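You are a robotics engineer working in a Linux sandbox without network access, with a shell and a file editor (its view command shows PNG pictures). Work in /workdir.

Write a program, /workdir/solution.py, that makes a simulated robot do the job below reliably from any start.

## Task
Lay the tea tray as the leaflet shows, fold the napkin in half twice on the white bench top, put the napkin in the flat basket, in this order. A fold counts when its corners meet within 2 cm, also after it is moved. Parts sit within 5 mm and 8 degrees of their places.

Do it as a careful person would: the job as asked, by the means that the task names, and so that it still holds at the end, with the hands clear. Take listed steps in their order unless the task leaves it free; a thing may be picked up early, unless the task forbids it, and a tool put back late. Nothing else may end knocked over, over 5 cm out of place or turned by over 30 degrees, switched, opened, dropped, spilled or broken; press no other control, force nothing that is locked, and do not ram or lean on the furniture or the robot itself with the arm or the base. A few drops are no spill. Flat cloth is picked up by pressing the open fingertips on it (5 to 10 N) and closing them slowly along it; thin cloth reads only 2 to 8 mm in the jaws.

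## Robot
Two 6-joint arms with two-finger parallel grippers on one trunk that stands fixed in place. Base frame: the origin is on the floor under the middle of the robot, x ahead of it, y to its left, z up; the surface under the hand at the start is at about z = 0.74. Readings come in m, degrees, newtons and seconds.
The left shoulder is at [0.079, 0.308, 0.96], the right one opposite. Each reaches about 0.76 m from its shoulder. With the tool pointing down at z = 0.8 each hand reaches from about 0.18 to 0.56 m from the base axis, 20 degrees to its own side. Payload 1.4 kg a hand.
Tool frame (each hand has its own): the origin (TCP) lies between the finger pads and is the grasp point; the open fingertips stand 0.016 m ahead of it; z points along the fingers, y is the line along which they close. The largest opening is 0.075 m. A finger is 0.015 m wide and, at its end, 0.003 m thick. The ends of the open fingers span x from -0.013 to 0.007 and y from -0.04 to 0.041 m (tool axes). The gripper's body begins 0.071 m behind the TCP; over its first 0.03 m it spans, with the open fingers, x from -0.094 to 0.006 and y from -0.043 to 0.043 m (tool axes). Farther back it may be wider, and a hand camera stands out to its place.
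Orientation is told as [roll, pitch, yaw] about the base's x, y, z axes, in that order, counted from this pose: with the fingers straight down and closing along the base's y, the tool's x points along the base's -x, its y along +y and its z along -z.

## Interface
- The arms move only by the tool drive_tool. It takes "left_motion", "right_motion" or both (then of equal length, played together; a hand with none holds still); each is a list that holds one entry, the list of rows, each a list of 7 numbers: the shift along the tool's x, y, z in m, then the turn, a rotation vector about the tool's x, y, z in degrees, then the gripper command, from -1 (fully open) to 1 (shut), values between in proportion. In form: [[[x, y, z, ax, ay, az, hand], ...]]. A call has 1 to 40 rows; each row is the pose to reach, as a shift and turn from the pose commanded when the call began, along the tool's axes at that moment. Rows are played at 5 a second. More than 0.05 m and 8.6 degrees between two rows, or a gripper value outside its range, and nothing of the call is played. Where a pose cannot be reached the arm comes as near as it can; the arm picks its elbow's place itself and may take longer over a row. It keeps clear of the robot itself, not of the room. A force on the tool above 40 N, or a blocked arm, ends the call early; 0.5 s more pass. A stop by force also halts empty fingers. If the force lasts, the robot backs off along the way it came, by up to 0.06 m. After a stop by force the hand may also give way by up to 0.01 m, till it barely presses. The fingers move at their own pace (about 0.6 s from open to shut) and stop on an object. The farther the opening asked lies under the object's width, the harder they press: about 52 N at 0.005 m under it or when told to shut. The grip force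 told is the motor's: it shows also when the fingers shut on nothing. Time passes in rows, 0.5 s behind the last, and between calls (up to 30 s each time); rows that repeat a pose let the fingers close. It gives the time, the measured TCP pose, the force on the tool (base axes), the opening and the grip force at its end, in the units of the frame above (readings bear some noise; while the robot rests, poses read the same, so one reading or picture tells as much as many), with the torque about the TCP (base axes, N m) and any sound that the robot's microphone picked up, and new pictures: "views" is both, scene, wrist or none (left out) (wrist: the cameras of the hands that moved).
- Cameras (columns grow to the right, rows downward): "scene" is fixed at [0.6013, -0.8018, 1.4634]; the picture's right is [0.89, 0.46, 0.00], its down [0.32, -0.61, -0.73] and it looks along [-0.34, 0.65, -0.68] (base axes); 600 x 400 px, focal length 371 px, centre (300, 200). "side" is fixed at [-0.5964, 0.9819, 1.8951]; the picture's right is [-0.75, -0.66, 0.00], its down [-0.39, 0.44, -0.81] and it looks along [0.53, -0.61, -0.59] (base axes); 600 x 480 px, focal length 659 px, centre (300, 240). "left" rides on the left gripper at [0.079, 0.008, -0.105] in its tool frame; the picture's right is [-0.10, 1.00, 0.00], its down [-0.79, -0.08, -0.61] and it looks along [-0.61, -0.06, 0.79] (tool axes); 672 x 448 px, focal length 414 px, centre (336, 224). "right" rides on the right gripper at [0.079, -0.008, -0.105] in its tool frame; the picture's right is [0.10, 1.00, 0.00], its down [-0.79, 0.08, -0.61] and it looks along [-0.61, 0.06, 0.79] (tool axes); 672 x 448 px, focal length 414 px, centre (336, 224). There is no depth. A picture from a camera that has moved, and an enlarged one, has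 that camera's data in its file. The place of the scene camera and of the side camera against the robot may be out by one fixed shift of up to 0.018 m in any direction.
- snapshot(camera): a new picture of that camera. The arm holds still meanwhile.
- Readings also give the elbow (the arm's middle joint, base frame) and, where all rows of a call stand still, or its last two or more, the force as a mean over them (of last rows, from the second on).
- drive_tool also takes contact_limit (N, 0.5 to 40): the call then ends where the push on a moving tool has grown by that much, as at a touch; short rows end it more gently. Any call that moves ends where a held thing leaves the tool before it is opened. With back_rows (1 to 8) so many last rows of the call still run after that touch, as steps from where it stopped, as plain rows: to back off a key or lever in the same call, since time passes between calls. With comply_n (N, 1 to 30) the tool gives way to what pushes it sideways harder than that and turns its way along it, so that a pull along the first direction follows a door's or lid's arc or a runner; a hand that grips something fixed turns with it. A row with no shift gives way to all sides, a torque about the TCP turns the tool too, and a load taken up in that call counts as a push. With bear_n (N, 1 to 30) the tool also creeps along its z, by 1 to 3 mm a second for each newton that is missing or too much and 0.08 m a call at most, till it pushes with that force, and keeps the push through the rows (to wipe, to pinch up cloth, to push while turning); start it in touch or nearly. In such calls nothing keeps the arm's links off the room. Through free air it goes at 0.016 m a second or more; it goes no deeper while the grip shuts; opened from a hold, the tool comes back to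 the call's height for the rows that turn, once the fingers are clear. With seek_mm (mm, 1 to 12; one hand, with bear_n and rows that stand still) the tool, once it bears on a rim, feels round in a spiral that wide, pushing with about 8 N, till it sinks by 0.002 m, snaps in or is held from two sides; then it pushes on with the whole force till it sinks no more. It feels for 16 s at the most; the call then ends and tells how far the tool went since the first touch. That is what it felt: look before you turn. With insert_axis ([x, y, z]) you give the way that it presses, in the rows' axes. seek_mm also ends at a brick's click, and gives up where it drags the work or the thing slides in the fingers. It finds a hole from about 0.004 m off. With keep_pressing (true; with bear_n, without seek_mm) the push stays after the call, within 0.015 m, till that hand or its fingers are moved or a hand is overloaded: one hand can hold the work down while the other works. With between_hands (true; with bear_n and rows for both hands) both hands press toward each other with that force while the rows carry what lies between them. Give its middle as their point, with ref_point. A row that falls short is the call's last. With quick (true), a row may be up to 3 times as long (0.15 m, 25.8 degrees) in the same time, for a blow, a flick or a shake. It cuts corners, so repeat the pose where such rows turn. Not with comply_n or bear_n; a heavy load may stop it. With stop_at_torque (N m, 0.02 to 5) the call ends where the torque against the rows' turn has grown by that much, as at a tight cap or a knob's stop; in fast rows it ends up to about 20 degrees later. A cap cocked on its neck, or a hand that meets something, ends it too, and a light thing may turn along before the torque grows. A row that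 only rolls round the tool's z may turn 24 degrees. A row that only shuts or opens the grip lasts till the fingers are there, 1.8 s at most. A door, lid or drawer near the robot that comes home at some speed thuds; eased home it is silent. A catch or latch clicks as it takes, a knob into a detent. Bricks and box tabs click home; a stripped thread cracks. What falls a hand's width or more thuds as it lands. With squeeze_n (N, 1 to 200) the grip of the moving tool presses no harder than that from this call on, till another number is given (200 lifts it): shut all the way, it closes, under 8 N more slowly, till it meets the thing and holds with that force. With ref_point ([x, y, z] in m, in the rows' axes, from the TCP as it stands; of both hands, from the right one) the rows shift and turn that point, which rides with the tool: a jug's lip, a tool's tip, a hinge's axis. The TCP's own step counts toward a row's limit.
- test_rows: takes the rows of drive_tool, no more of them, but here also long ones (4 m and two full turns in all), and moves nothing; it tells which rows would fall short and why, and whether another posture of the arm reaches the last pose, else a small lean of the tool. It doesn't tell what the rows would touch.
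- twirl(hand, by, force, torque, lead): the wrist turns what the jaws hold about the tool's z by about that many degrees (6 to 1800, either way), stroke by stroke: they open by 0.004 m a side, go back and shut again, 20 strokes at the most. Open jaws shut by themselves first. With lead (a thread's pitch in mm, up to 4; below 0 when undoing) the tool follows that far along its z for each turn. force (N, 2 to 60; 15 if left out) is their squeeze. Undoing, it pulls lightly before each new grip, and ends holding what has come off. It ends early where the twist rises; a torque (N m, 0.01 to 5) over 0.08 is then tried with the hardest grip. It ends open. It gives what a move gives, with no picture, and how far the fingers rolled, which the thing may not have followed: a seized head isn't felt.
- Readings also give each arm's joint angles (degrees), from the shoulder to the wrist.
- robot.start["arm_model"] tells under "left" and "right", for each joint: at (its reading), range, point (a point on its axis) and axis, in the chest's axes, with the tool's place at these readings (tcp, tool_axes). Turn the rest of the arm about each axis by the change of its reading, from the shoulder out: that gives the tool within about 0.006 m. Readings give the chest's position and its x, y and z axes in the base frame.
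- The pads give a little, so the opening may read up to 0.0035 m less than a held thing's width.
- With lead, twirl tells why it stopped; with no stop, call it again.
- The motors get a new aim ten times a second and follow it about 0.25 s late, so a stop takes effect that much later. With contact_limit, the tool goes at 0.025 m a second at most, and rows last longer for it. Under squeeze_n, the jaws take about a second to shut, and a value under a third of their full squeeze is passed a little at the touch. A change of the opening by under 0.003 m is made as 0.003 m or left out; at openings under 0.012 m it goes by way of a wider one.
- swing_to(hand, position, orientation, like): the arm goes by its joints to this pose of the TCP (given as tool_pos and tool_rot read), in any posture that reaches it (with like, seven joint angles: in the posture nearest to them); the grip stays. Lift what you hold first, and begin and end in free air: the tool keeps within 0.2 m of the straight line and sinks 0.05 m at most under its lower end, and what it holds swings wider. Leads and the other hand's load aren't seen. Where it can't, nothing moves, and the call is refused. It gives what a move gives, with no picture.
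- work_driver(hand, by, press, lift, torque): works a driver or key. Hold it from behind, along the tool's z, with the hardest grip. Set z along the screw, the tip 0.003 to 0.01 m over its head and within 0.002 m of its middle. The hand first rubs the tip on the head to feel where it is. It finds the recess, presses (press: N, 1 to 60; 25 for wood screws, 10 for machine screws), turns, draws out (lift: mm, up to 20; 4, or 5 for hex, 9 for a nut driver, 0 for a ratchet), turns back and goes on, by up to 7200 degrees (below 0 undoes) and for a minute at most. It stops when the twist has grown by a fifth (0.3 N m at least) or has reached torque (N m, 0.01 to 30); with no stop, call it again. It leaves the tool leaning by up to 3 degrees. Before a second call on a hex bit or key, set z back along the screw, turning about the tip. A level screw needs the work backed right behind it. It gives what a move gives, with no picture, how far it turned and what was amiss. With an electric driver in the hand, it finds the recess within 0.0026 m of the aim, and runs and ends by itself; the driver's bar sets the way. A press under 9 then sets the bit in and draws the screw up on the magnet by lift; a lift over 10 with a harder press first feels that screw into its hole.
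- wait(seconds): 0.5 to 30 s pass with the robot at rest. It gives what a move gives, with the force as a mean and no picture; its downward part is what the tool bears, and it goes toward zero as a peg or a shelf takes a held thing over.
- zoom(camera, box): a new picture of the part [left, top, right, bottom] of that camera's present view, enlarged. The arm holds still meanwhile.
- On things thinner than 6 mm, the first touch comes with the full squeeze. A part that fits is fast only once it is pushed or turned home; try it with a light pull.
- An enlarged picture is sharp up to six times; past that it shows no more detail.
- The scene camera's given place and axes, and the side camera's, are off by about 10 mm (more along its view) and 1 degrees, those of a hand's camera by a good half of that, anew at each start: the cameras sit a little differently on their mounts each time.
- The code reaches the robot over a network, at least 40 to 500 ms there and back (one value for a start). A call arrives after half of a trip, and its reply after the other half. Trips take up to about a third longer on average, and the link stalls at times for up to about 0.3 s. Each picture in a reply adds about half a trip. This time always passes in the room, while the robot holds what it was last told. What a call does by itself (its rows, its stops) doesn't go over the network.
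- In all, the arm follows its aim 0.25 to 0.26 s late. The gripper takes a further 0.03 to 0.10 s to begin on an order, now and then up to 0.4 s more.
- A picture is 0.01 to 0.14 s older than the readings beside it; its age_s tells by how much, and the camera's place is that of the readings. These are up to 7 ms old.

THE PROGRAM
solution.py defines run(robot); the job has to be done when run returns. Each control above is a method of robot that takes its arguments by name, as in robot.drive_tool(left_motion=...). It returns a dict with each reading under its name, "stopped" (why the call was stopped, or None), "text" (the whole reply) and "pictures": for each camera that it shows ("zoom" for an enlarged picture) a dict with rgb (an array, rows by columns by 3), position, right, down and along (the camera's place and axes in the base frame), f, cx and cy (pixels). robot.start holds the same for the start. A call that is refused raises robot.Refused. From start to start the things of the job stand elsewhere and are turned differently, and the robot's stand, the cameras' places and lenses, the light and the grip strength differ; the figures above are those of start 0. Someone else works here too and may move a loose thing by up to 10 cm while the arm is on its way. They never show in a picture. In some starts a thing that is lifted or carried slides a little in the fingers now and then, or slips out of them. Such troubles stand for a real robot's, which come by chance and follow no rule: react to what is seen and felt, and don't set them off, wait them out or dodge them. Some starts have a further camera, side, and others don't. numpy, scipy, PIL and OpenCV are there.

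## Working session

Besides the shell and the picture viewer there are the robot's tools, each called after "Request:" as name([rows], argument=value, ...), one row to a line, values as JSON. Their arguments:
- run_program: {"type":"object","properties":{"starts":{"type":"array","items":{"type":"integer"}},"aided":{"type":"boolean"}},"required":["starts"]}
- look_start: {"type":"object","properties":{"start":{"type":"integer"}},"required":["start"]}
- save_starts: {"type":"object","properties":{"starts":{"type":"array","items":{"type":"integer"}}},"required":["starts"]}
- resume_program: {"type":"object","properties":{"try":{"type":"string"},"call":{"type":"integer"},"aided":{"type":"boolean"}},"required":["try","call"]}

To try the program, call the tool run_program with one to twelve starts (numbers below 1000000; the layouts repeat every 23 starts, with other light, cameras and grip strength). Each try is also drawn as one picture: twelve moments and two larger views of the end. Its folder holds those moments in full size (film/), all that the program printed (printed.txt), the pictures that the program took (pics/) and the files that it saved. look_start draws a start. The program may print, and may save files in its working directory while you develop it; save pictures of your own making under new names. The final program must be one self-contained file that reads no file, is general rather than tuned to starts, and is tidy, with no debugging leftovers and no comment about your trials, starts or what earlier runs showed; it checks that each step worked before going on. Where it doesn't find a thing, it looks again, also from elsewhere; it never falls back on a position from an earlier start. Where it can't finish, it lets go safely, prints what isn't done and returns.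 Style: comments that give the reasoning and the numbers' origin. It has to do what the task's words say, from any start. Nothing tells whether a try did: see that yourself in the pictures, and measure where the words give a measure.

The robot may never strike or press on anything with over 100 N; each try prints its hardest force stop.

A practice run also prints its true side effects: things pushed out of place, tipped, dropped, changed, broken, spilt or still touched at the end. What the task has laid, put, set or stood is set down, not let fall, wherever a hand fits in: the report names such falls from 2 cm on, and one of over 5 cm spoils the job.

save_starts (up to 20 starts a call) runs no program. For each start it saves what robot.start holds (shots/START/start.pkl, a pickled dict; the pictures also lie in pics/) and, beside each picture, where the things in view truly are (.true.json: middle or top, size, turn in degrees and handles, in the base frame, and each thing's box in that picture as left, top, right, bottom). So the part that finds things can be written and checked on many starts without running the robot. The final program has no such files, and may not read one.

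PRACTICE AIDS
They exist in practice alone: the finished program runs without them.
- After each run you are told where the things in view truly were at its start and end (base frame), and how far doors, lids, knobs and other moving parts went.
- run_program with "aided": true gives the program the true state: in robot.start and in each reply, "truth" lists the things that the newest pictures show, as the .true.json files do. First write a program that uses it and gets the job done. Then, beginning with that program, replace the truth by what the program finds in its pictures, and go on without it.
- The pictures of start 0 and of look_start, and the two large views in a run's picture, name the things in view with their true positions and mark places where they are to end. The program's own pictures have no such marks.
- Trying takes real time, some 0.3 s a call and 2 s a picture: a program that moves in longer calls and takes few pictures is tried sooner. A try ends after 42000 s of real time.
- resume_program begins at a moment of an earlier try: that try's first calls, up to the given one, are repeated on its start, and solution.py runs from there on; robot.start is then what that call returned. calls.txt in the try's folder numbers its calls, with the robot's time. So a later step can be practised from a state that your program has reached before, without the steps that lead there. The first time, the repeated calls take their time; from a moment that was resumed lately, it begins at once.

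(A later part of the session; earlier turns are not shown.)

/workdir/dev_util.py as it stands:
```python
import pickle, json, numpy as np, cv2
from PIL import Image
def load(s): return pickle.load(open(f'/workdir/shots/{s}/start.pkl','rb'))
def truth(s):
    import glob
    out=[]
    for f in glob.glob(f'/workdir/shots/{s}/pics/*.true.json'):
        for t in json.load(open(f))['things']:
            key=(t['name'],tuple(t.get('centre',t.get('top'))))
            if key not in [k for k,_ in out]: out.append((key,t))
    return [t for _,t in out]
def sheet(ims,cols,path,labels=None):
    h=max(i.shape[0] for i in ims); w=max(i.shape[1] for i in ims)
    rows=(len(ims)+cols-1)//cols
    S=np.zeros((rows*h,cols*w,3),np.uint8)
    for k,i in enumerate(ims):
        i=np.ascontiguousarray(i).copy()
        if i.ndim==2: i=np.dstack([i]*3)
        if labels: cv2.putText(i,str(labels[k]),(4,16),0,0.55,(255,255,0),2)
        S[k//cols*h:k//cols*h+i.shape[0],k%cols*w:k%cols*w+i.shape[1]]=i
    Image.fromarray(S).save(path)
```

View /workdir/v/scene0.png

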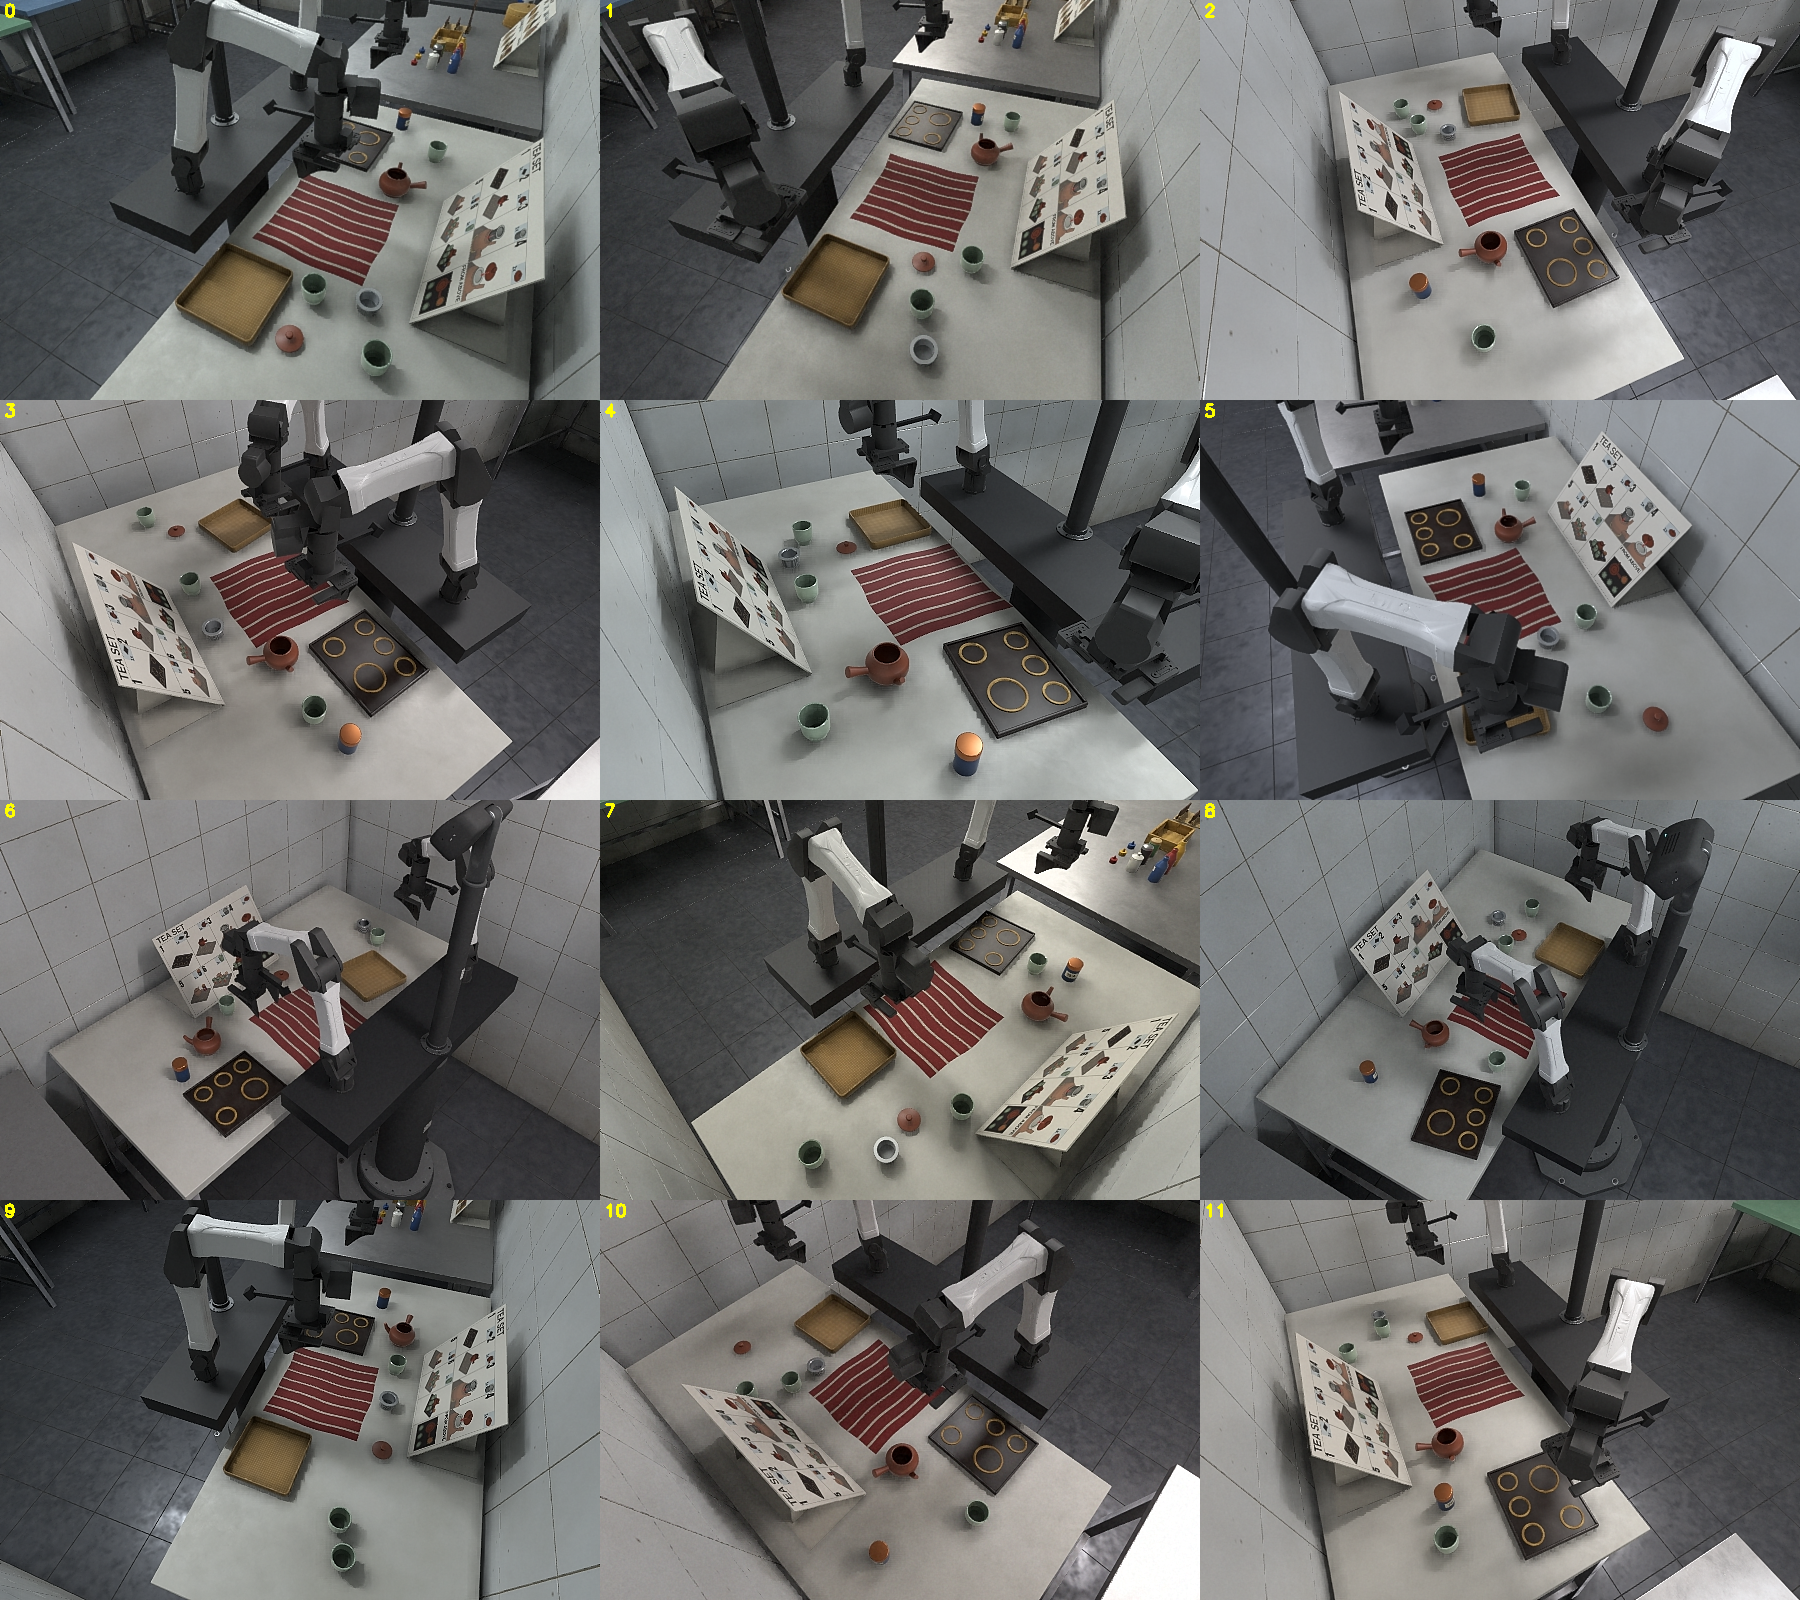

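View /workdir/v/scene1.png

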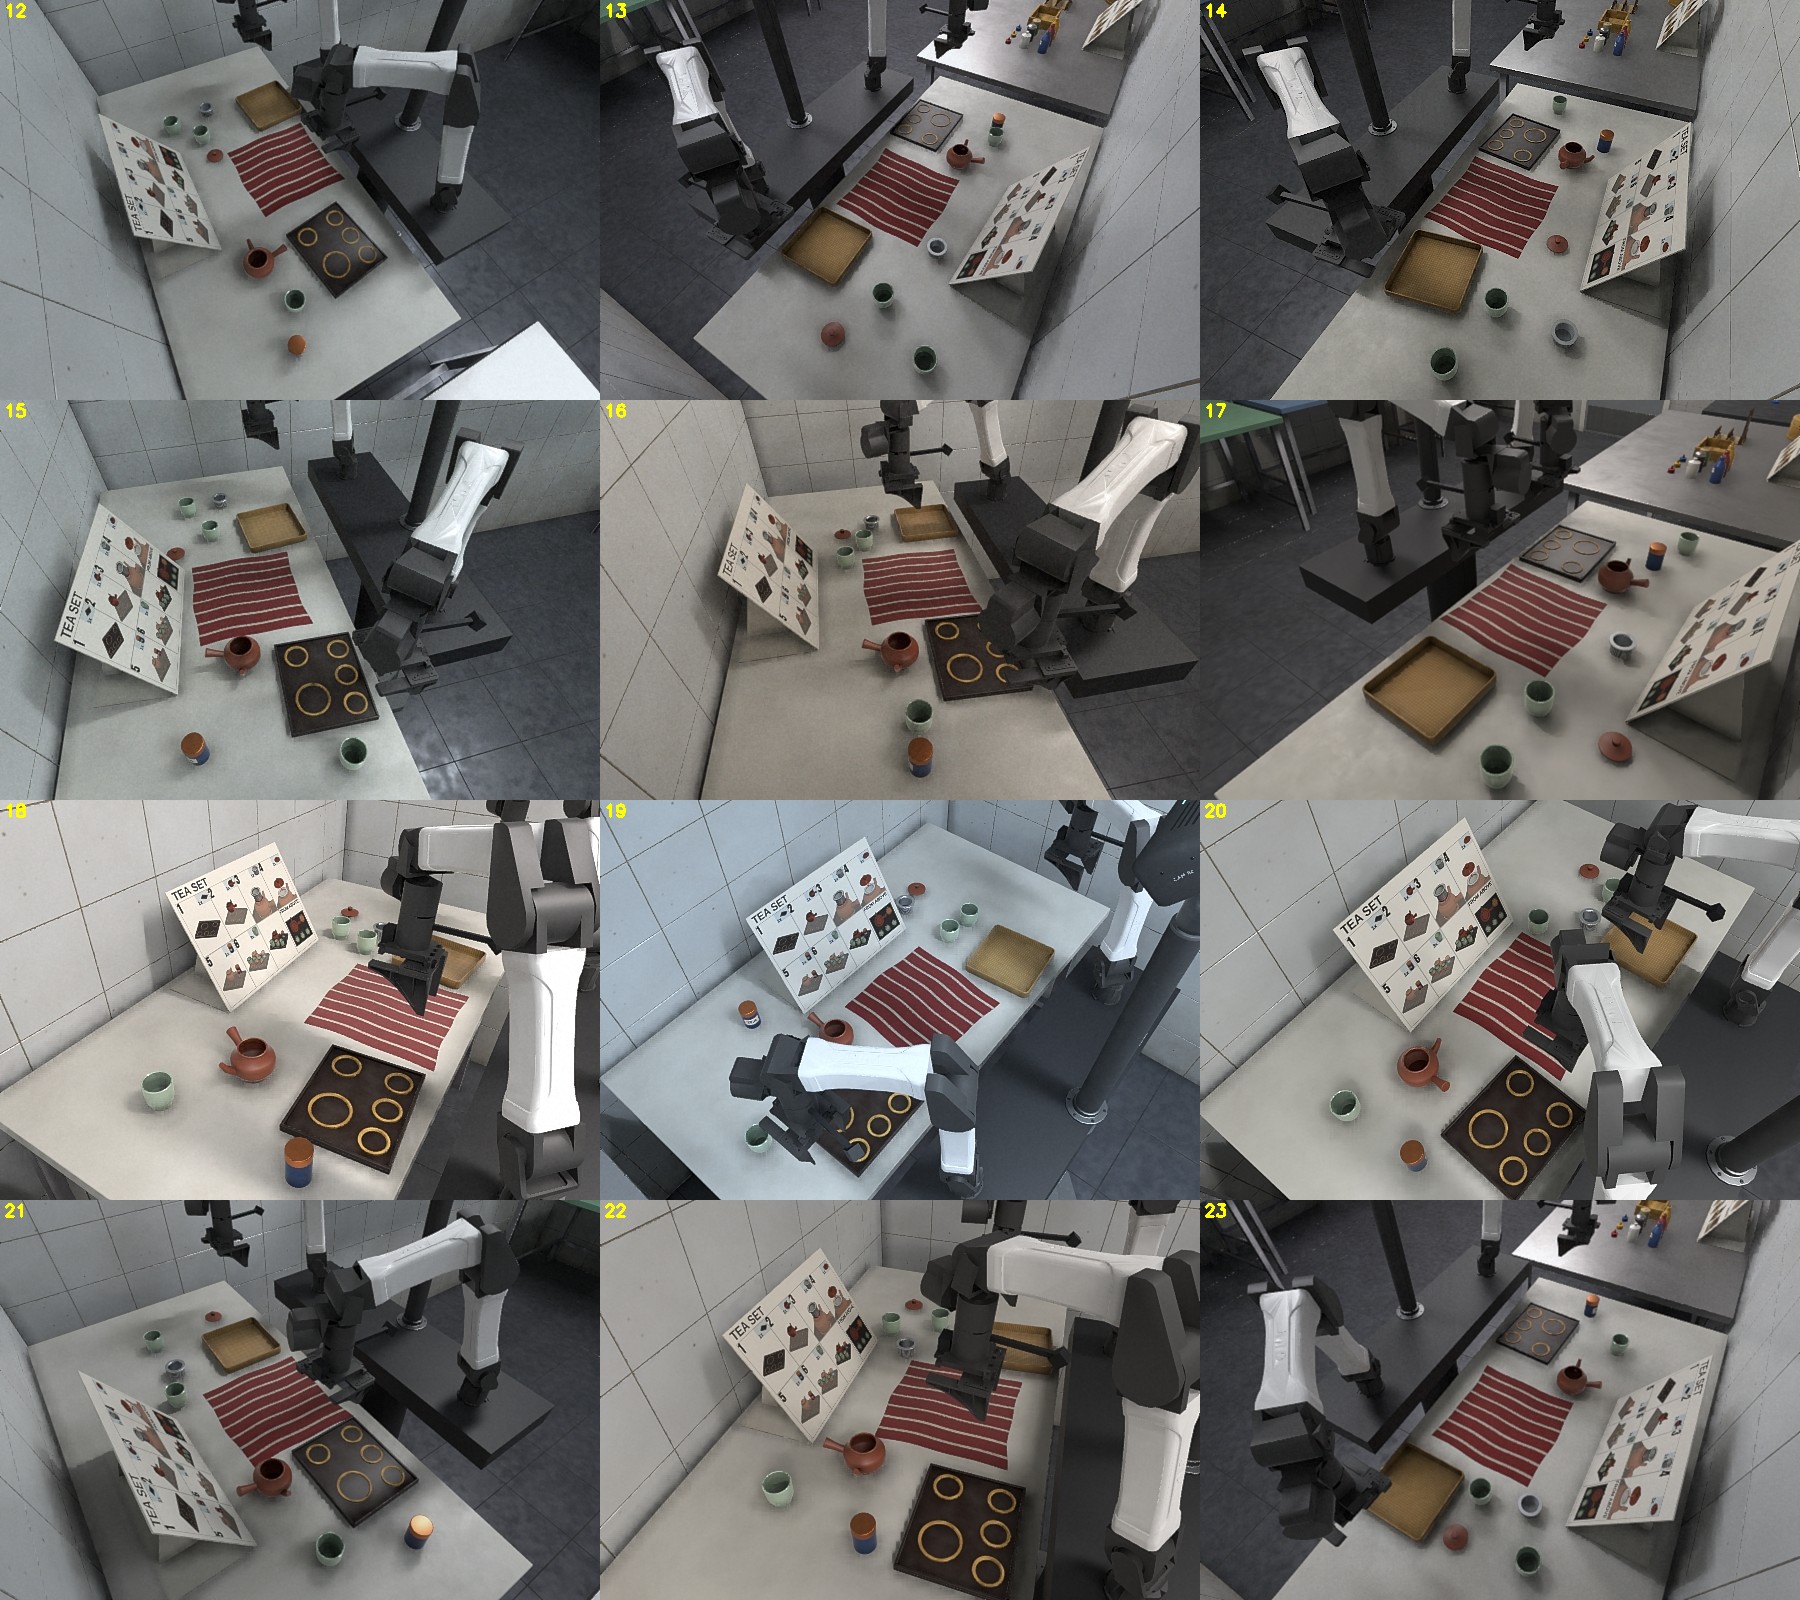

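```bash
cd /workdir; python3 -c "
from dev_util import *
for s in list(range(25)):
    T=truth(s)
    o=f'{s:2d} '
    for n in ['tea tray','clay teapot','tea tin','small cup','tea strainer','teapot lid','napkin','flat basket','leaflet','white bench top']:
        for t in T:
            if t['name']==n:
                c=t.get('centre',t.get('top'))
                o+=f\"{n.split()[-1][:4]}({c[0]:.2f},{c[1]:.2f}\"
                if n in('tea tray','clay teapot','flat basket','leaflet','white bench top'): o+=f\",{t['yaw']:.0f}\"
                if n=='white bench top': o+=f',z{c[2]}'
                if n=='napkin':
                    k=np.array(t['own_corners']); d=k[1]-k[0]; o+=f',{np.degrees(np.arctan2(d[1],d[0])):.0f},{np.linalg.norm(d):.3f},{np.linalg.norm(k[2]-k[1]):.3f}'
                o+=') '
    print(o)
print(set((t['name'],str(t.get('size'))) for s in range(40) for t in truth(s)))
"
cat > solution.py <<'E'
import numpy as np
from PIL import Image
def run(robot):
    r=robot.swing_to(hand='right',position=[0.40,-0.14,1.03],orientation=[0,-20,0])
    print(r['text'])
    r=robot.snapshot(camera='right')
    r=robot.zoom(camera='side',box=[130,100,310,244])
    for b in ([150,100,520,400],):
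        r=robot.zoom(camera='right',box=b)
    print(r['text'], r.keys())
E
```

```text
 0 tray(0.31,0.22,-93) teap(0.52,0.07,4) tin(0.43,0.40) cup(0.58,0.26) cup(0.44,-0.38) cup(0.61,-0.47) stra(0.56,-0.35) lid(0.44,-0.49) napk(0.38,-0.15,-91,0.303,0.304) bask(0.28,-0.45,-91) leaf(0.74,-0.14,-89) top(0.53,-0.15,-90,z0.74) 
 1 tray(0.34,0.30,-93) teap(0.59,0.21,25) tin(0.51,0.38) cup(0.63,0.38) cup(0.63,-0.23) cup(0.55,-0.38) stra(0.59,-0.47) lid(0.52,-0.26) napk(0.43,-0.05,-91,0.303,0.304) bask(0.34,-0.38,-94) top(0.58,-0.05,-90,z0.74) 
 2 tray(0.37,0.39,-87) teap(0.58,0.32,0) tin(0.76,0.35) cup(0.65,0.53) cup(0.68,-0.34) cup(0.64,-0.24) stra(0.55,-0.17) lid(0.55,-0.35) napk(0.45,0.05,-87,0.302,0.304) bask(0.35,-0.28,-99) top(0.58,0.05,-90,z0.74) 
 3 tray(0.31,0.28,-87) teap(0.52,0.17,-8) tin(0.48,0.43) cup(0.51,0.33) cup(0.60,-0.55) cup(0.59,-0.18) stra(0.60,-0.00) lid(0.54,-0.46) napk(0.38,-0.05,-91,0.303,0.304) bask(0.35,-0.37,13) top(0.53,-0.05,-90,z0.74) 
 4 tray(0.31,0.24,-96) teap(0.56,0.14,1) tin(0.50,0.36) cup(0.71,0.19) cup(0.55,-0.42) cup(0.61,-0.18) stra(0.61,-0.34) lid(0.45,-0.33) napk(0.33,-0.09,-90,0.303,0.303) bask(0.29,-0.39,-91) top(0.53,-0.10,-90,z0.74) 
 5 tray(0.36,0.26,-90) teap(0.58,0.17,-7) tin(0.54,0.40) cup(0.67,0.32) cup(0.63,-0.22) cup(0.56,-0.44) stra(0.52,-0.24) lid(0.67,-0.52) napk(0.43,-0.05,-86,0.302,0.303) bask(0.35,-0.35,-102) top(0.58,-0.05,-90,z0.74) 
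 6 tray(0.32,0.47,88) teap(0.54,0.41,-46) tin(0.48,0.54) cup(0.60,0.26) cup(0.62,-0.14) cup(0.46,-0.38) stra(0.55,-0.41) lid(0.59,0.01) napk(0.36,0.10,-94,0.302,0.303) bask(0.35,-0.20,-102) leaf(0.76,0.16,-87) top(0.53,0.10,-90,z0.74) 
 7 tray(0.28,0.22,-83) teap(0.58,0.09,3) tin(0.55,0.27) cup(0.46,0.21) cup(0.45,-0.65) cup(0.61,-0.32) stra(0.56,-0.52) lid(0.54,-0.43) napk(0.35,-0.15,-92,0.302,0.304) bask(0.29,-0.42,-90) top(0.53,-0.15,-90,z0.74) 
 8 tray(0.32,0.42,-77) teap(0.54,0.25,10) tin(0.62,0.45) cup(0.30,0.23) cup(0.51,-0.21) cup(0.51,-0.43) stra(0.60,-0.33) lid(0.50,-0.30) napk(0.38,-0.00,-91,0.303,0.304) bask(0.30,-0.32,-93) top(0.53,0.00,-90,z0.74) 
 9 tray(0.35,0.13,-180) teap(0.57,0.18,82) tin(0.48,0.33) cup(0.58,0.00) cup(0.54,-0.55) cup(0.57,-0.63) stra(0.59,-0.14) lid(0.60,-0.31) napk(0.38,-0.15,-91,0.303,0.304) bask(0.31,-0.43,-92) top(0.53,-0.15,-90,z0.74) 
10 tray(0.30,0.35,-91) teap(0.53,0.23,-14) tin(0.71,0.34) cup(0.48,0.46) cup(0.55,-0.20) cup(0.66,-0.27) stra(0.46,-0.19) lid(0.57,-0.46) napk(0.38,-0.00,-91,0.303,0.304) bask(0.29,-0.31,-86) top(0.53,0.00,-90,z0.74) 
11 tray(0.37,0.49,86) teap(0.55,0.25,-9) tin(0.59,0.38) cup(0.62,0.48) cup(0.70,-0.27) cup(0.55,-0.36) stra(0.55,-0.45) lid(0.46,-0.28) napk(0.38,-0.00,-91,0.303,0.304) bask(0.28,-0.29,-91) top(0.53,0.00,-90,z0.74) 
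12 tray(0.36,0.24,-81) teap(0.57,0.17,180) tin(0.60,0.43) cup(0.55,0.33) cup(0.58,-0.35) cup(0.66,-0.44) stra(0.52,-0.47) lid(0.56,-0.26) napk(0.37,-0.11,-88,0.302,0.304) bask(0.29,-0.39,-85) top(0.53,-0.10,-90,z0.74) 
13 tray(0.28,0.33,-90) teap(0.50,0.22,4) tin(0.53,0.44) cup(0.55,0.37) cup(0.69,-0.43) cup(0.52,-0.35) stra(0.57,-0.15) lid(0.46,-0.49) napk(0.37,-0.01,-89,0.303,0.304) bask(0.29,-0.30,-89) top(0.53,0.00,-90,z0.74) 
14 tray(0.33,0.25,-98) teap(0.53,0.19,-96) tin(0.61,0.33) cup(0.39,0.49) cup(0.51,-0.36) cup(0.46,-0.53) stra(0.67,-0.36) lid(0.58,-0.12) napk(0.36,-0.05,-93,0.302,0.304) bask(0.33,-0.33,-83) top(0.53,-0.05,-90,z0.74) 
15 tray(0.35,0.37,-93) teap(0.55,0.28,-7) tin(0.65,0.47) cup(0.35,0.56) cup(0.55,-0.23) cup(0.61,-0.38) stra(0.50,-0.41) lid(0.67,-0.18) napk(0.48,0.04,-90,0.302,0.304) bask(0.35,-0.22,-84) top(0.58,0.05,-90,z0.74) 
16 tray(0.30,0.24,-93) teap(0.50,0.23,-14) tin(0.49,0.48) cup(0.47,0.40) cup(0.51,-0.26) cup(0.58,-0.18) stra(0.47,-0.39) lid(0.58,-0.35) napk(0.38,-0.05,-91,0.303,0.304) bask(0.29,-0.36,-91) leaf(0.77,-0.05,-90) top(0.53,-0.05,-90,z0.74) 
17 tray(0.34,0.16,-89) teap(0.54,0.09,-6) tin(0.57,0.23) cup(0.62,0.36) cup(0.56,-0.38) cup(0.58,-0.54) stra(0.63,-0.14) lid(0.71,-0.37) napk(0.39,-0.15,-91,0.302,0.304) bask(0.36,-0.46,-91) top(0.58,-0.15,-90,z0.74) 
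18 tray(0.35,0.15,-85) teap(0.59,0.19,-22) tin(0.36,0.34) cup(0.66,0.34) cup(0.58,-0.38) cup(0.68,-0.41) stra(0.57,-0.48) lid(0.72,-0.57) napk(0.42,-0.16,-88,0.302,0.304) bask(0.38,-0.43,-98) top(0.58,-0.15,-90,z0.74) 
19 tray(0.36,0.28,-90) teap(0.56,0.19,3) tin(0.76,0.27) cup(0.49,0.48) cup(0.54,-0.30) cup(0.53,-0.40) stra(0.71,-0.32) lid(0.74,-0.41) napk(0.45,-0.06,-94,0.302,0.304) bask(0.34,-0.34,-84) top(0.58,-0.05,-90,z0.74) 
20 tray(0.32,0.15,-95) teap(0.53,0.16,176) tin(0.44,0.32) cup(0.61,0.33) cup(0.58,-0.32) cup(0.48,-0.53) stra(0.48,-0.41) lid(0.58,-0.59) napk(0.46,-0.14,-88,0.301,0.302) bask(0.32,-0.44,-91) top(0.53,-0.15,-90,z0.74) 
21 tray(0.37,0.24,-90) teap(0.57,0.18,1) tin(0.38,0.45) cup(0.55,0.37) cup(0.63,-0.20) cup(0.59,-0.47) stra(0.58,-0.32) lid(0.37,-0.52) napk(0.41,-0.05,-91,0.302,0.304) bask(0.37,-0.32,-92) leaf(0.75,0.06,-90) top(0.58,-0.05,-90,z0.74) 
22 tray(0.31,0.20,-90) teap(0.56,0.14,9) tin(0.47,0.29) cup(0.67,0.26) cup(0.66,-0.37) cup(0.53,-0.43) stra(0.58,-0.28) lid(0.64,-0.53) napk(0.41,-0.11,-89,0.302,0.304) bask(0.29,-0.40,-84) top(0.53,-0.10,-90,z0.74) 
23 tray(0.31,0.22,-93) teap(0.52,0.07,4) tin(0.43,0.40) cup(0.58,0.26) cup(0.44,-0.38) cup(0.61,-0.47) stra(0.56,-0.35) lid(0.44,-0.49) napk(0.38,-0.15,-91,0.303,0.304) bask(0.28,-0.45,-91) top(0.53,-0.15,-90,z0.74) 
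24 tray(0.34,0.30,-93) teap(0.59,0.21,25) tin(0.51,0.38) cup(0.63,0.38) cup(0.63,-0.23) cup(0.55,-0.38) stra(0.59,-0.47) lid(0.52,-0.26) napk(0.43,-0.05,-91,0.303,0.304) bask(0.34,-0.38,-94) top(0.58,-0.05,-90,z0.74) 
{('napkin basket', '[0.187, 0.187]'), ('teapot lid', '[0.058, 0.058, 0.027]'), ('napkin', 'None'), ('white bench top', '[1.33, 0.7]'), ('tea strainer', '[0.058, 0.058, 0.037]'), ('flat basket', '[0.195, 0.195, 0.028]'), ('tea tray', '[0.24, 0.2, 0.016]'), ('tea tin', '[0.045, 0.045, 0.069]'), ('clay teapot', '[0.134, 0.119, 0.066]'), ('leaflet', '[0.42, 0.193, 0.265]'), ('small cup', '[0.056, 0.055, 0.056]')}
```

Request:
run_program(starts=[0], aided=true)

```text
start 0: the program ran to its end; ended at 2 s after 4 calls; force stops 0; side effects: none; picture: runs/003_start0/film.png
truly, at the start (base frame, m): tea tray middle [0.309, 0.223, 0.748], turned -93.0 degrees; clay teapot middle [0.52, 0.067, 0.773], turned 4.0 degrees; tea tin middle [0.429, 0.404, 0.774], turned 87.0 degrees; small cup middle [0.576, 0.263, 0.768], turned -158.0 degrees; small cup middle [0.442, -0.382, 0.768], turned 43.0 degrees; small cup middle [0.611, -0.466, 0.768], turned 127.0 degrees; tea strainer middle [0.559, -0.351, 0.758], turned 93.0 degrees; teapot lid middle [0.441, -0.494, 0.753], turned -67.0 degrees; napkin middle [0.384, -0.151, 0.74], its own corners [[0.229, 0.008, 0.742], [0.226, -0.295, 0.741], [0.53, -0.303, 0.741], [0.532, -0.001, 0.741]], 100% lying open; white bench top top [0.528, -0.15, 0.74], turned -90.0 degrees; napkin basket top [0.283, -0.45, 0.744], turned -91.0 degrees; flat basket middle [0.283, -0.45, 0.754], turned -91.0 degrees; leaflet middle [0.743, -0.137, 0.873], turned -89.0 degrees
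truly, at the end (base frame, m): tea tray middle [0.309, 0.223, 0.748], turned -93.0 degrees; clay teapot middle [0.52, 0.067, 0.773], turned 4.0 degrees; tea tin middle [0.429, 0.404, 0.774], turned 87.0 degrees; small cup middle [0.576, 0.263, 0.768], turned -158.0 degrees; small cup middle [0.442, -0.382, 0.768], turned 43.0 degrees; small cup middle [0.611, -0.466, 0.768], turned 127.0 degrees; tea strainer middle [0.559, -0.351, 0.758], turned 93.0 degrees; teapot lid middle [0.441, -0.494, 0.753], turned -67.0 degrees; napkin middle [0.384, -0.151, 0.74], its own corners [[0.229, 0.008, 0.742], [0.226, -0.295, 0.741], [0.53, -0.303, 0.741], [0.532, -0.001, 0.741]], 100% lying open; white bench top top [0.528, -0.15, 0.74], turned -90.0 degrees; napkin basket top [0.283, -0.45, 0.744], turned -91.0 degrees; leaflet middle [0.743, -0.137, 0.873], turned -89.0 degrees; flat basket middle [0.283, -0.45, 0.754], turned -91.0 degrees
clock: 1.1
left_tool_pos: [0.293, 0.4143, 0.9586]
left_tool_rot: [0.6, 0.3, 0.3]
left_force: [0.5, -0.1, -0.7]
left_wrist_torque: [0.02, 0.0, 0.01]
left_finger_gap: 0.075
left_gripper_force: 0.1
left_joint angles: [-22.1, 6.2, 0.0, 102.9, 70.9, 90.7, -21.9]
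left_elbow: [0.1051, 0.318, 1.2218]
right_tool_pos: [0.3968, -0.1412, 1.0305]
right_tool_rot: [0.2, -19.9, 0.4]
right_force: [-0.1, -1.3, -0.3]
right_wrist_torque: [0.0, 0.15, 0.07]
right_finger_gap: 0.075
right_gripper_force: 0.1
right_joint angles: [26.2, 15.3, 0.0, 75.2, 71.3, 98.3, 24.4]
right_elbow: [0.141, -0.2599, 1.2149]
chest position: [0.0, 0.0, 0.9599]
chest axes: [[1.0, 0.0, 0.0], [0.0, 1.0, 0.0], [0.0, 0.0, 1.0]]
1.49 times; it has an f, cx and cy of its own dict_keys(['stopped', 'text', '1.49 times; it has an f, cx and cy of its own', 'truth', 'pictures'])
```

```bash
cd /workdir; ls -R runs; cat runs/003_start0/calls.txt
```

```text
runs:
003_start0

runs/003_start0:
calls.txt
film
film.png
pics
printed.txt
solution.py

runs/003_start0/film:
00_0s.png
01_0s.png
02_0s.png
03_0s.png
04_0s.png
05_0s.png
06_2s.png
07_2s.png
08_2s.png
09_2s.png
10_2s.png
11_2s.png

runs/003_start0/pics:
000_left.json
000_left.png
000_right.json
000_right.png
000_scene.json
000_scene.png
000_side.json
000_side.png
002_right.json
002_right.png
003_zoom.json
003_zoom.png
004_zoom.json
004_zoom.png
1 1.1 s swing_to
2 1.4 s snapshot
3 1.8 s zoom
4 2.2 s zoom
```

View /workdir/runs/003_start0/pics/002_right.png

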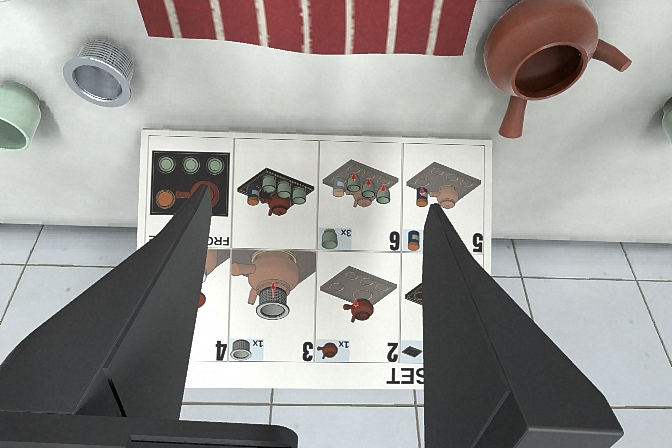

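View /workdir/runs/003_start0/pics/003_zoom.png

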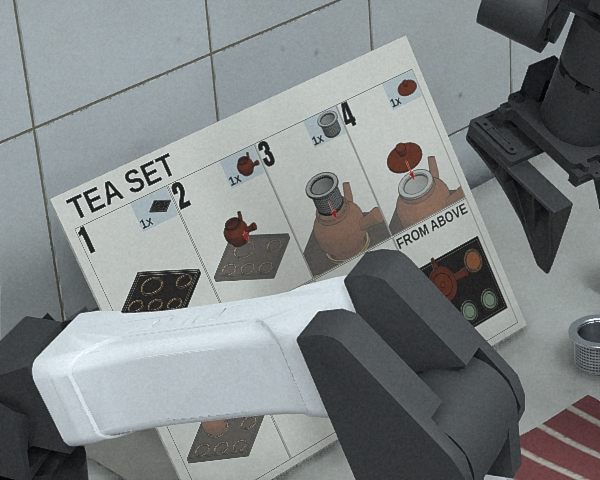

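View /workdir/runs/003_start0/film.png

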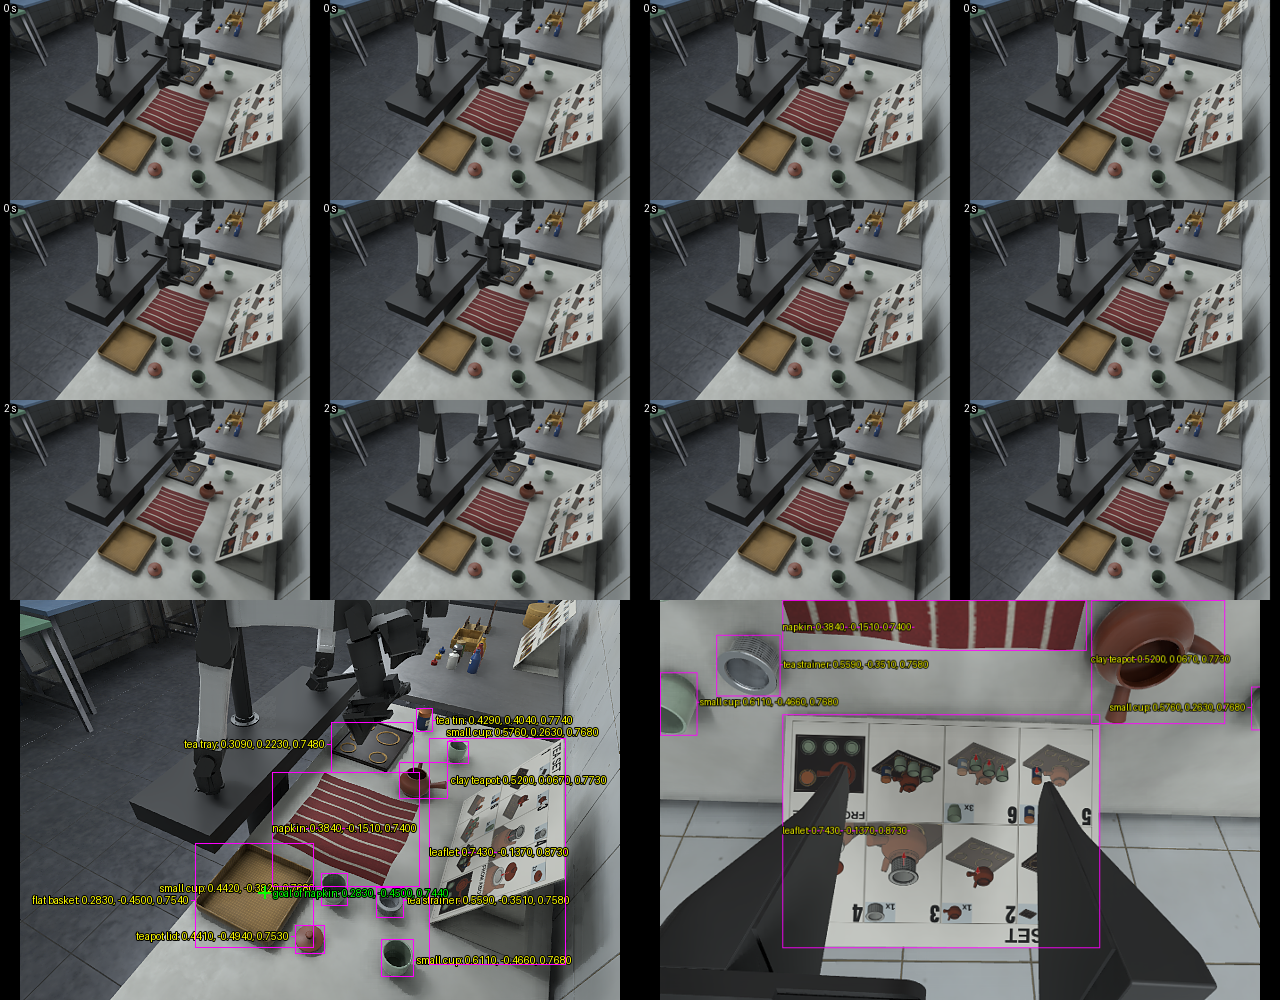

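```bash
cd /workdir; python3 -c "
from dev_util import *
for s in range(23):
    print(s,[(t['name'][-4:],t['yaw']) for t in truth(s) if t['name'] in ('tea tray','tea tin','tea strainer','teapot lid')], [t['centre'] for t in truth(s) if t['name']=='leaflet'])
"
cat > solution.py <<'E'
import numpy as np
from PIL import Image
def proj(p,P):
    d=np.array(P)-p['position']; z=d@p['along']
    return np.array([p['cx']+p['f']*(d@p['right'])/z,p['cy']+p['f']*(d@p['down'])/z])
def run(robot):
    r=robot.swing_to(hand='right',position=[0.50,-0.14,1.10],orientation=[0,-48,0])
    r=robot.snapshot(camera='right')
    for j in range(2):
      for i in range(4):
        r=robot.zoom(camera='right',box=[150+i*90,10+j*110,150+i*90+150,10+j*110+100])
E
```

```text
0 [('tray', -93.0), (' tin', 87.0), ('iner', 93.0), (' lid', -67.0)] [[0.743, -0.137, 0.873]]
1 [('tray', -93.0), (' tin', 99.0), ('iner', 165.0), (' lid', 106.0)] []
2 [('tray', -87.0), (' tin', -31.0), ('iner', -99.0), (' lid', -85.0)] []
3 [('tray', -87.0), (' tin', -46.0), ('iner', 159.0), (' lid', -6.0)] []
4 [('tray', -96.0), (' tin', 23.0), ('iner', 175.0), (' lid', -99.0)] []
5 [('tray', -90.0), (' tin', 117.0), ('iner', -92.0), (' lid', 146.0)] []
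6 [('tray', 88.0), (' tin', 74.0), ('iner', 175.0), (' lid', 14.0)] [[0.757, 0.158, 0.873]]
7 [('tray', -83.0), (' tin', 26.0), ('iner', -27.0), (' lid', 160.0)] []
8 [('tray', -77.0), (' tin', -54.0), ('iner', 117.0), (' lid', -85.0)] []
9 [('tray', -180.0), (' tin', -168.0), ('iner', 49.0), (' lid', -73.0)] []
10 [('tray', -91.0), (' tin', 104.0), ('iner', 5.0), (' lid', -9.0)] []
11 [('tray', 86.0), (' tin', -148.0), ('iner', 82.0), (' lid', -28.0)] []
12 [('tray', -81.0), (' tin', -125.0), ('iner', -150.0), (' lid', 2.0)] []
13 [('tray', -90.0), (' tin', -97.0), ('iner', 57.0), (' lid', -173.0)] []
14 [('tray', -98.0), (' tin', -168.0), ('iner', -23.0), (' lid', 14.0)] []
15 [('tray', -93.0), (' tin', 126.0), ('iner', 124.0), (' lid', -76.0)] []
16 [('tray', -93.0), (' tin', 78.0), ('iner', -111.0), (' lid', 156.0)] [[0.767, -0.05, 0.873]]
17 [('tray', -89.0), (' tin', 167.0), ('iner', 85.0), (' lid', 5.0)] []
18 [('tray', -85.0), (' tin', 1.0), ('iner', 71.0), (' lid', -3.0)] []
19 [('tray', -90.0), (' tin', -118.0), ('iner', -98.0), (' lid', -84.0)] []
20 [('tray', -95.0), (' tin', -13.0), ('iner', -75.0), (' lid', -72.0)] []
21 [('tray', -90.0), (' tin', -75.0), ('iner', -25.0), (' lid', -49.0)] [[0.754, 0.064, 0.873]]
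22 [('tray', -90.0), (' tin', 65.0), ('iner', -88.0), (' lid', -155.0)] []
```

Request:
run_program(starts=[0])

```text
start 0: the program ran to its end; ended at 5 s after 10 calls; force stops 0; side effects: none; picture: runs/004_start0/film.png
truly, at the start (base frame, m): tea tray middle [0.309, 0.223, 0.748], turned -93.0 degrees; clay teapot middle [0.52, 0.067, 0.773], turned 4.0 degrees; tea tin middle [0.429, 0.404, 0.774], turned 87.0 degrees; small cup middle [0.576, 0.263, 0.768], turned -158.0 degrees; small cup middle [0.442, -0.382, 0.768], turned 43.0 degrees; small cup middle [0.611, -0.466, 0.768], turned 127.0 degrees; tea strainer middle [0.559, -0.351, 0.758], turned 93.0 degrees; teapot lid middle [0.441, -0.494, 0.753], turned -67.0 degrees; napkin middle [0.384, -0.151, 0.74], its own corners [[0.229, 0.008, 0.742], [0.226, -0.295, 0.741], [0.53, -0.303, 0.741], [0.532, -0.001, 0.741]], 100% lying open; white bench top top [0.528, -0.15, 0.74], turned -90.0 degrees; napkin basket top [0.283, -0.45, 0.744], turned -91.0 degrees; flat basket middle [0.283, -0.45, 0.754], turned -91.0 degrees; leaflet middle [0.743, -0.137, 0.873], turned -89.0 degrees
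truly, at the end (base frame, m): tea tray middle [0.309, 0.223, 0.748], turned -93.0 degrees; clay teapot middle [0.52, 0.067, 0.773], turned 4.0 degrees; tea tin middle [0.429, 0.404, 0.774], turned 87.0 degrees; small cup middle [0.576, 0.263, 0.768], turned -158.0 degrees; small cup middle [0.442, -0.382, 0.768], turned 43.0 degrees; small cup middle [0.611, -0.466, 0.768], turned 127.0 degrees; tea strainer middle [0.559, -0.351, 0.758], turned 93.0 degrees; teapot lid middle [0.441, -0.494, 0.753], turned -67.0 degrees; napkin middle [0.384, -0.151, 0.74], its own corners [[0.229, 0.008, 0.742], [0.226, -0.295, 0.741], [0.53, -0.303, 0.741], [0.532, -0.001, 0.741]], 100% lying open; white bench top top [0.528, -0.15, 0.74], turned -90.0 degrees; napkin basket top [0.283, -0.45, 0.744], turned -91.0 degrees; leaflet middle [0.743, -0.137, 0.873], turned -89.0 degrees
```

```bash
cd /workdir; python3 -c "
from dev_util import *
import glob
fs=sorted(glob.glob('runs/004_start0/pics/*zoom.png'))
ims=[np.array(Image.open(f).convert('RGB'))[::-1,::-1] for f in fs][::-1]
sheet(ims,4,'v/a.png')
Image.open('runs/004_start0/pics/002_right.png').rotate(180).resize((1344,896),Image.LANCZOS).save('v/b.png')
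"
```

```text
(no output)
```

View /workdir/v/b.png

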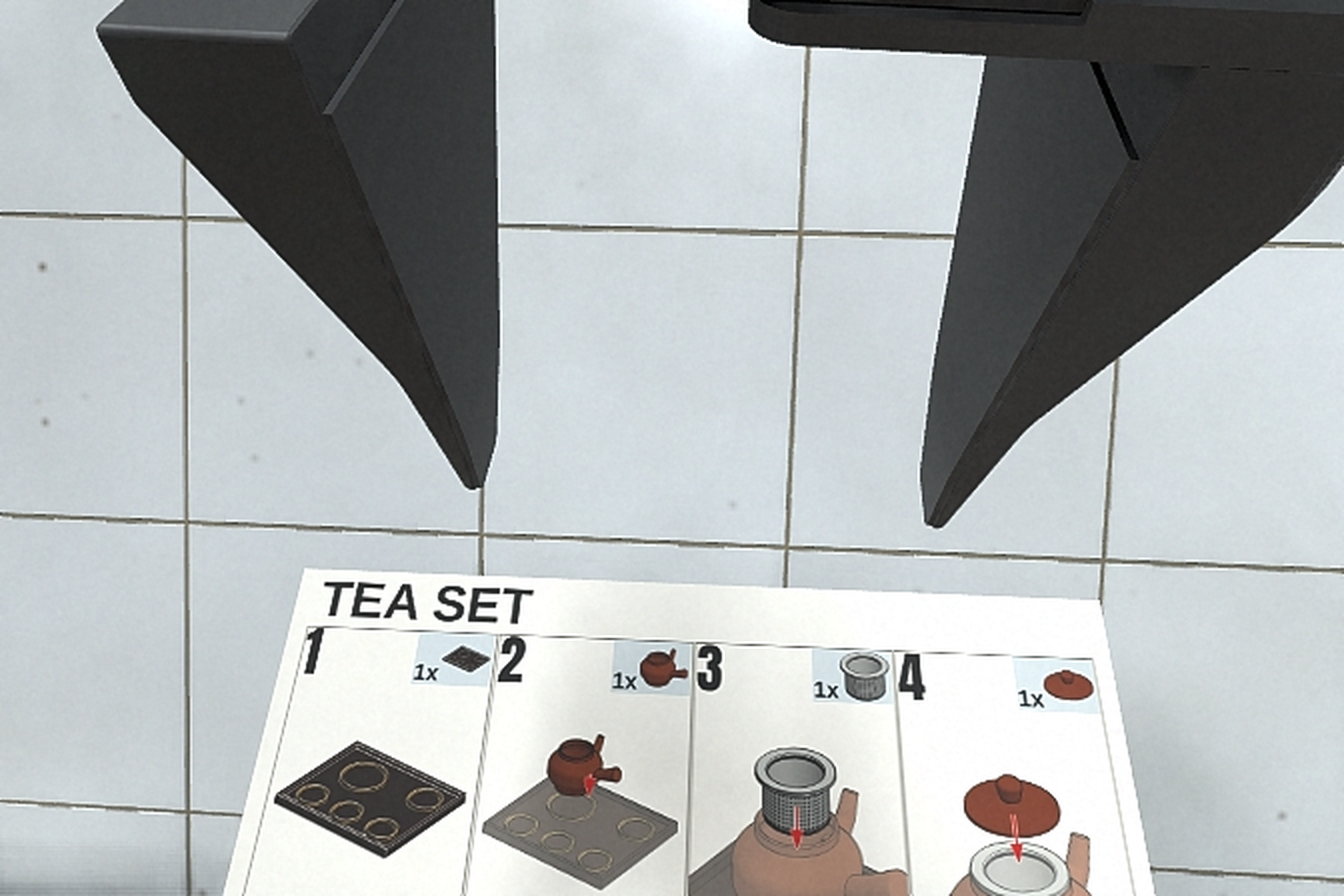

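```bash
cd /workdir; cat > solution.py <<'E'
import numpy as np
from PIL import Image
def proj(p,P):
    d=np.array(P)-p['position']; z=d@p['along']
    return np.array([p['cx']+p['f']*(d@p['right'])/z,p['cy']+p['f']*(d@p['down'])/z])
def run(robot):
    r=robot.swing_to(hand='right',position=[0.56,-0.14,0.98],orientation=[0,-30,0])
    p=robot.snapshot(camera='right')['pictures']['right']
    for y in (0.015,-0.085,-0.185,-0.285):
        u,v=proj(p,[0.685,y,0.80])
        r=robot.zoom(camera='right',box=[max(0,int(u-100)),max(0,int(v-70)),min(672,int(u+100)),int(v+63)])
    r=robot.swing_to(hand='right',position=[0.58,-0.27,0.93],orientation=[0,-35,0])
    p=robot.snapshot(camera='right')['pictures']['right']
    u,v=proj(p,[0.68,-0.285,0.795])
    r=robot.zoom(camera='right',box=[max(0,int(u-150)),max(0,int(v-100)),min(672,int(u+150)),int(v+100)])
E
```

```text
(no output)
```

Request:
run_program(starts=[0])

```text
start 0: the program ran to its end; ended at 6 s after 9 calls; force stops 0; side effects: none; picture: runs/005_start0/film.png
truly, at the start (base frame, m): tea tray middle [0.309, 0.223, 0.748], turned -93.0 degrees; clay teapot middle [0.52, 0.067, 0.773], turned 4.0 degrees; tea tin middle [0.429, 0.404, 0.774], turned 87.0 degrees; small cup middle [0.576, 0.263, 0.768], turned -158.0 degrees; small cup middle [0.442, -0.382, 0.768], turned 43.0 degrees; small cup middle [0.611, -0.466, 0.768], turned 127.0 degrees; tea strainer middle [0.559, -0.351, 0.758], turned 93.0 degrees; teapot lid middle [0.441, -0.494, 0.753], turned -67.0 degrees; napkin middle [0.384, -0.151, 0.74], its own corners [[0.229, 0.008, 0.742], [0.226, -0.295, 0.741], [0.53, -0.303, 0.741], [0.532, -0.001, 0.741]], 100% lying open; white bench top top [0.528, -0.15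, 0.74], turned -90.0 degrees; napkin basket top [0.283, -0.45, 0.744], turned -91.0 degrees; flat basket middle [0.283, -0.45, 0.754], turned -91.0 degrees; leaflet middle [0.743, -0.137, 0.873], turned -89.0 degrees
truly, at the end (base frame, m): tea tray middle [0.309, 0.223, 0.748], turned -93.0 degrees; clay teapot middle [0.52, 0.067, 0.773], turned 4.0 degrees; tea tin middle [0.429, 0.404, 0.774], turned 87.0 degrees; small cup middle [0.442, -0.382, 0.768], turned 43.0 degrees; small cup middle [0.611, -0.466, 0.768], turned 127.0 degrees; tea strainer middle [0.559, -0.351, 0.758], turned 93.0 degrees; teapot lid middle [0.441, -0.494, 0.753], turned -67.0 degrees; napkin middle [0.384, -0.151, 0.74], its own corners [[0.229, 0.008, 0.742], [0.226, -0.295, 0.741], [0.53, -0.303, 0.741], [0.532, -0.001, 0.741]], 100% lying open; white bench top top [0.528, -0.15, 0.74], turned -90.0 degrees; napkin basket top [0.283, -0.45, 0.744], turned -91.0 degrees; leaflet middle [0.743, -0.137, 0.873], turned -89.0 degrees; flat basket middle [0.283, -0.45, 0.754], turned -91.0 degrees
```

```bash
cd /workdir; python3 -c "
from dev_util import *
import glob
fs=sorted(glob.glob('runs/005_start0/pics/*zoom.png'))+['runs/005_start0/pics/002_right.png']
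ims=[np.array(Image.open(f).convert('RGB'))[::-1,::-1] for f in fs]
sheet(ims,3,'v/a.png')
"
```

```text
(no output)
```

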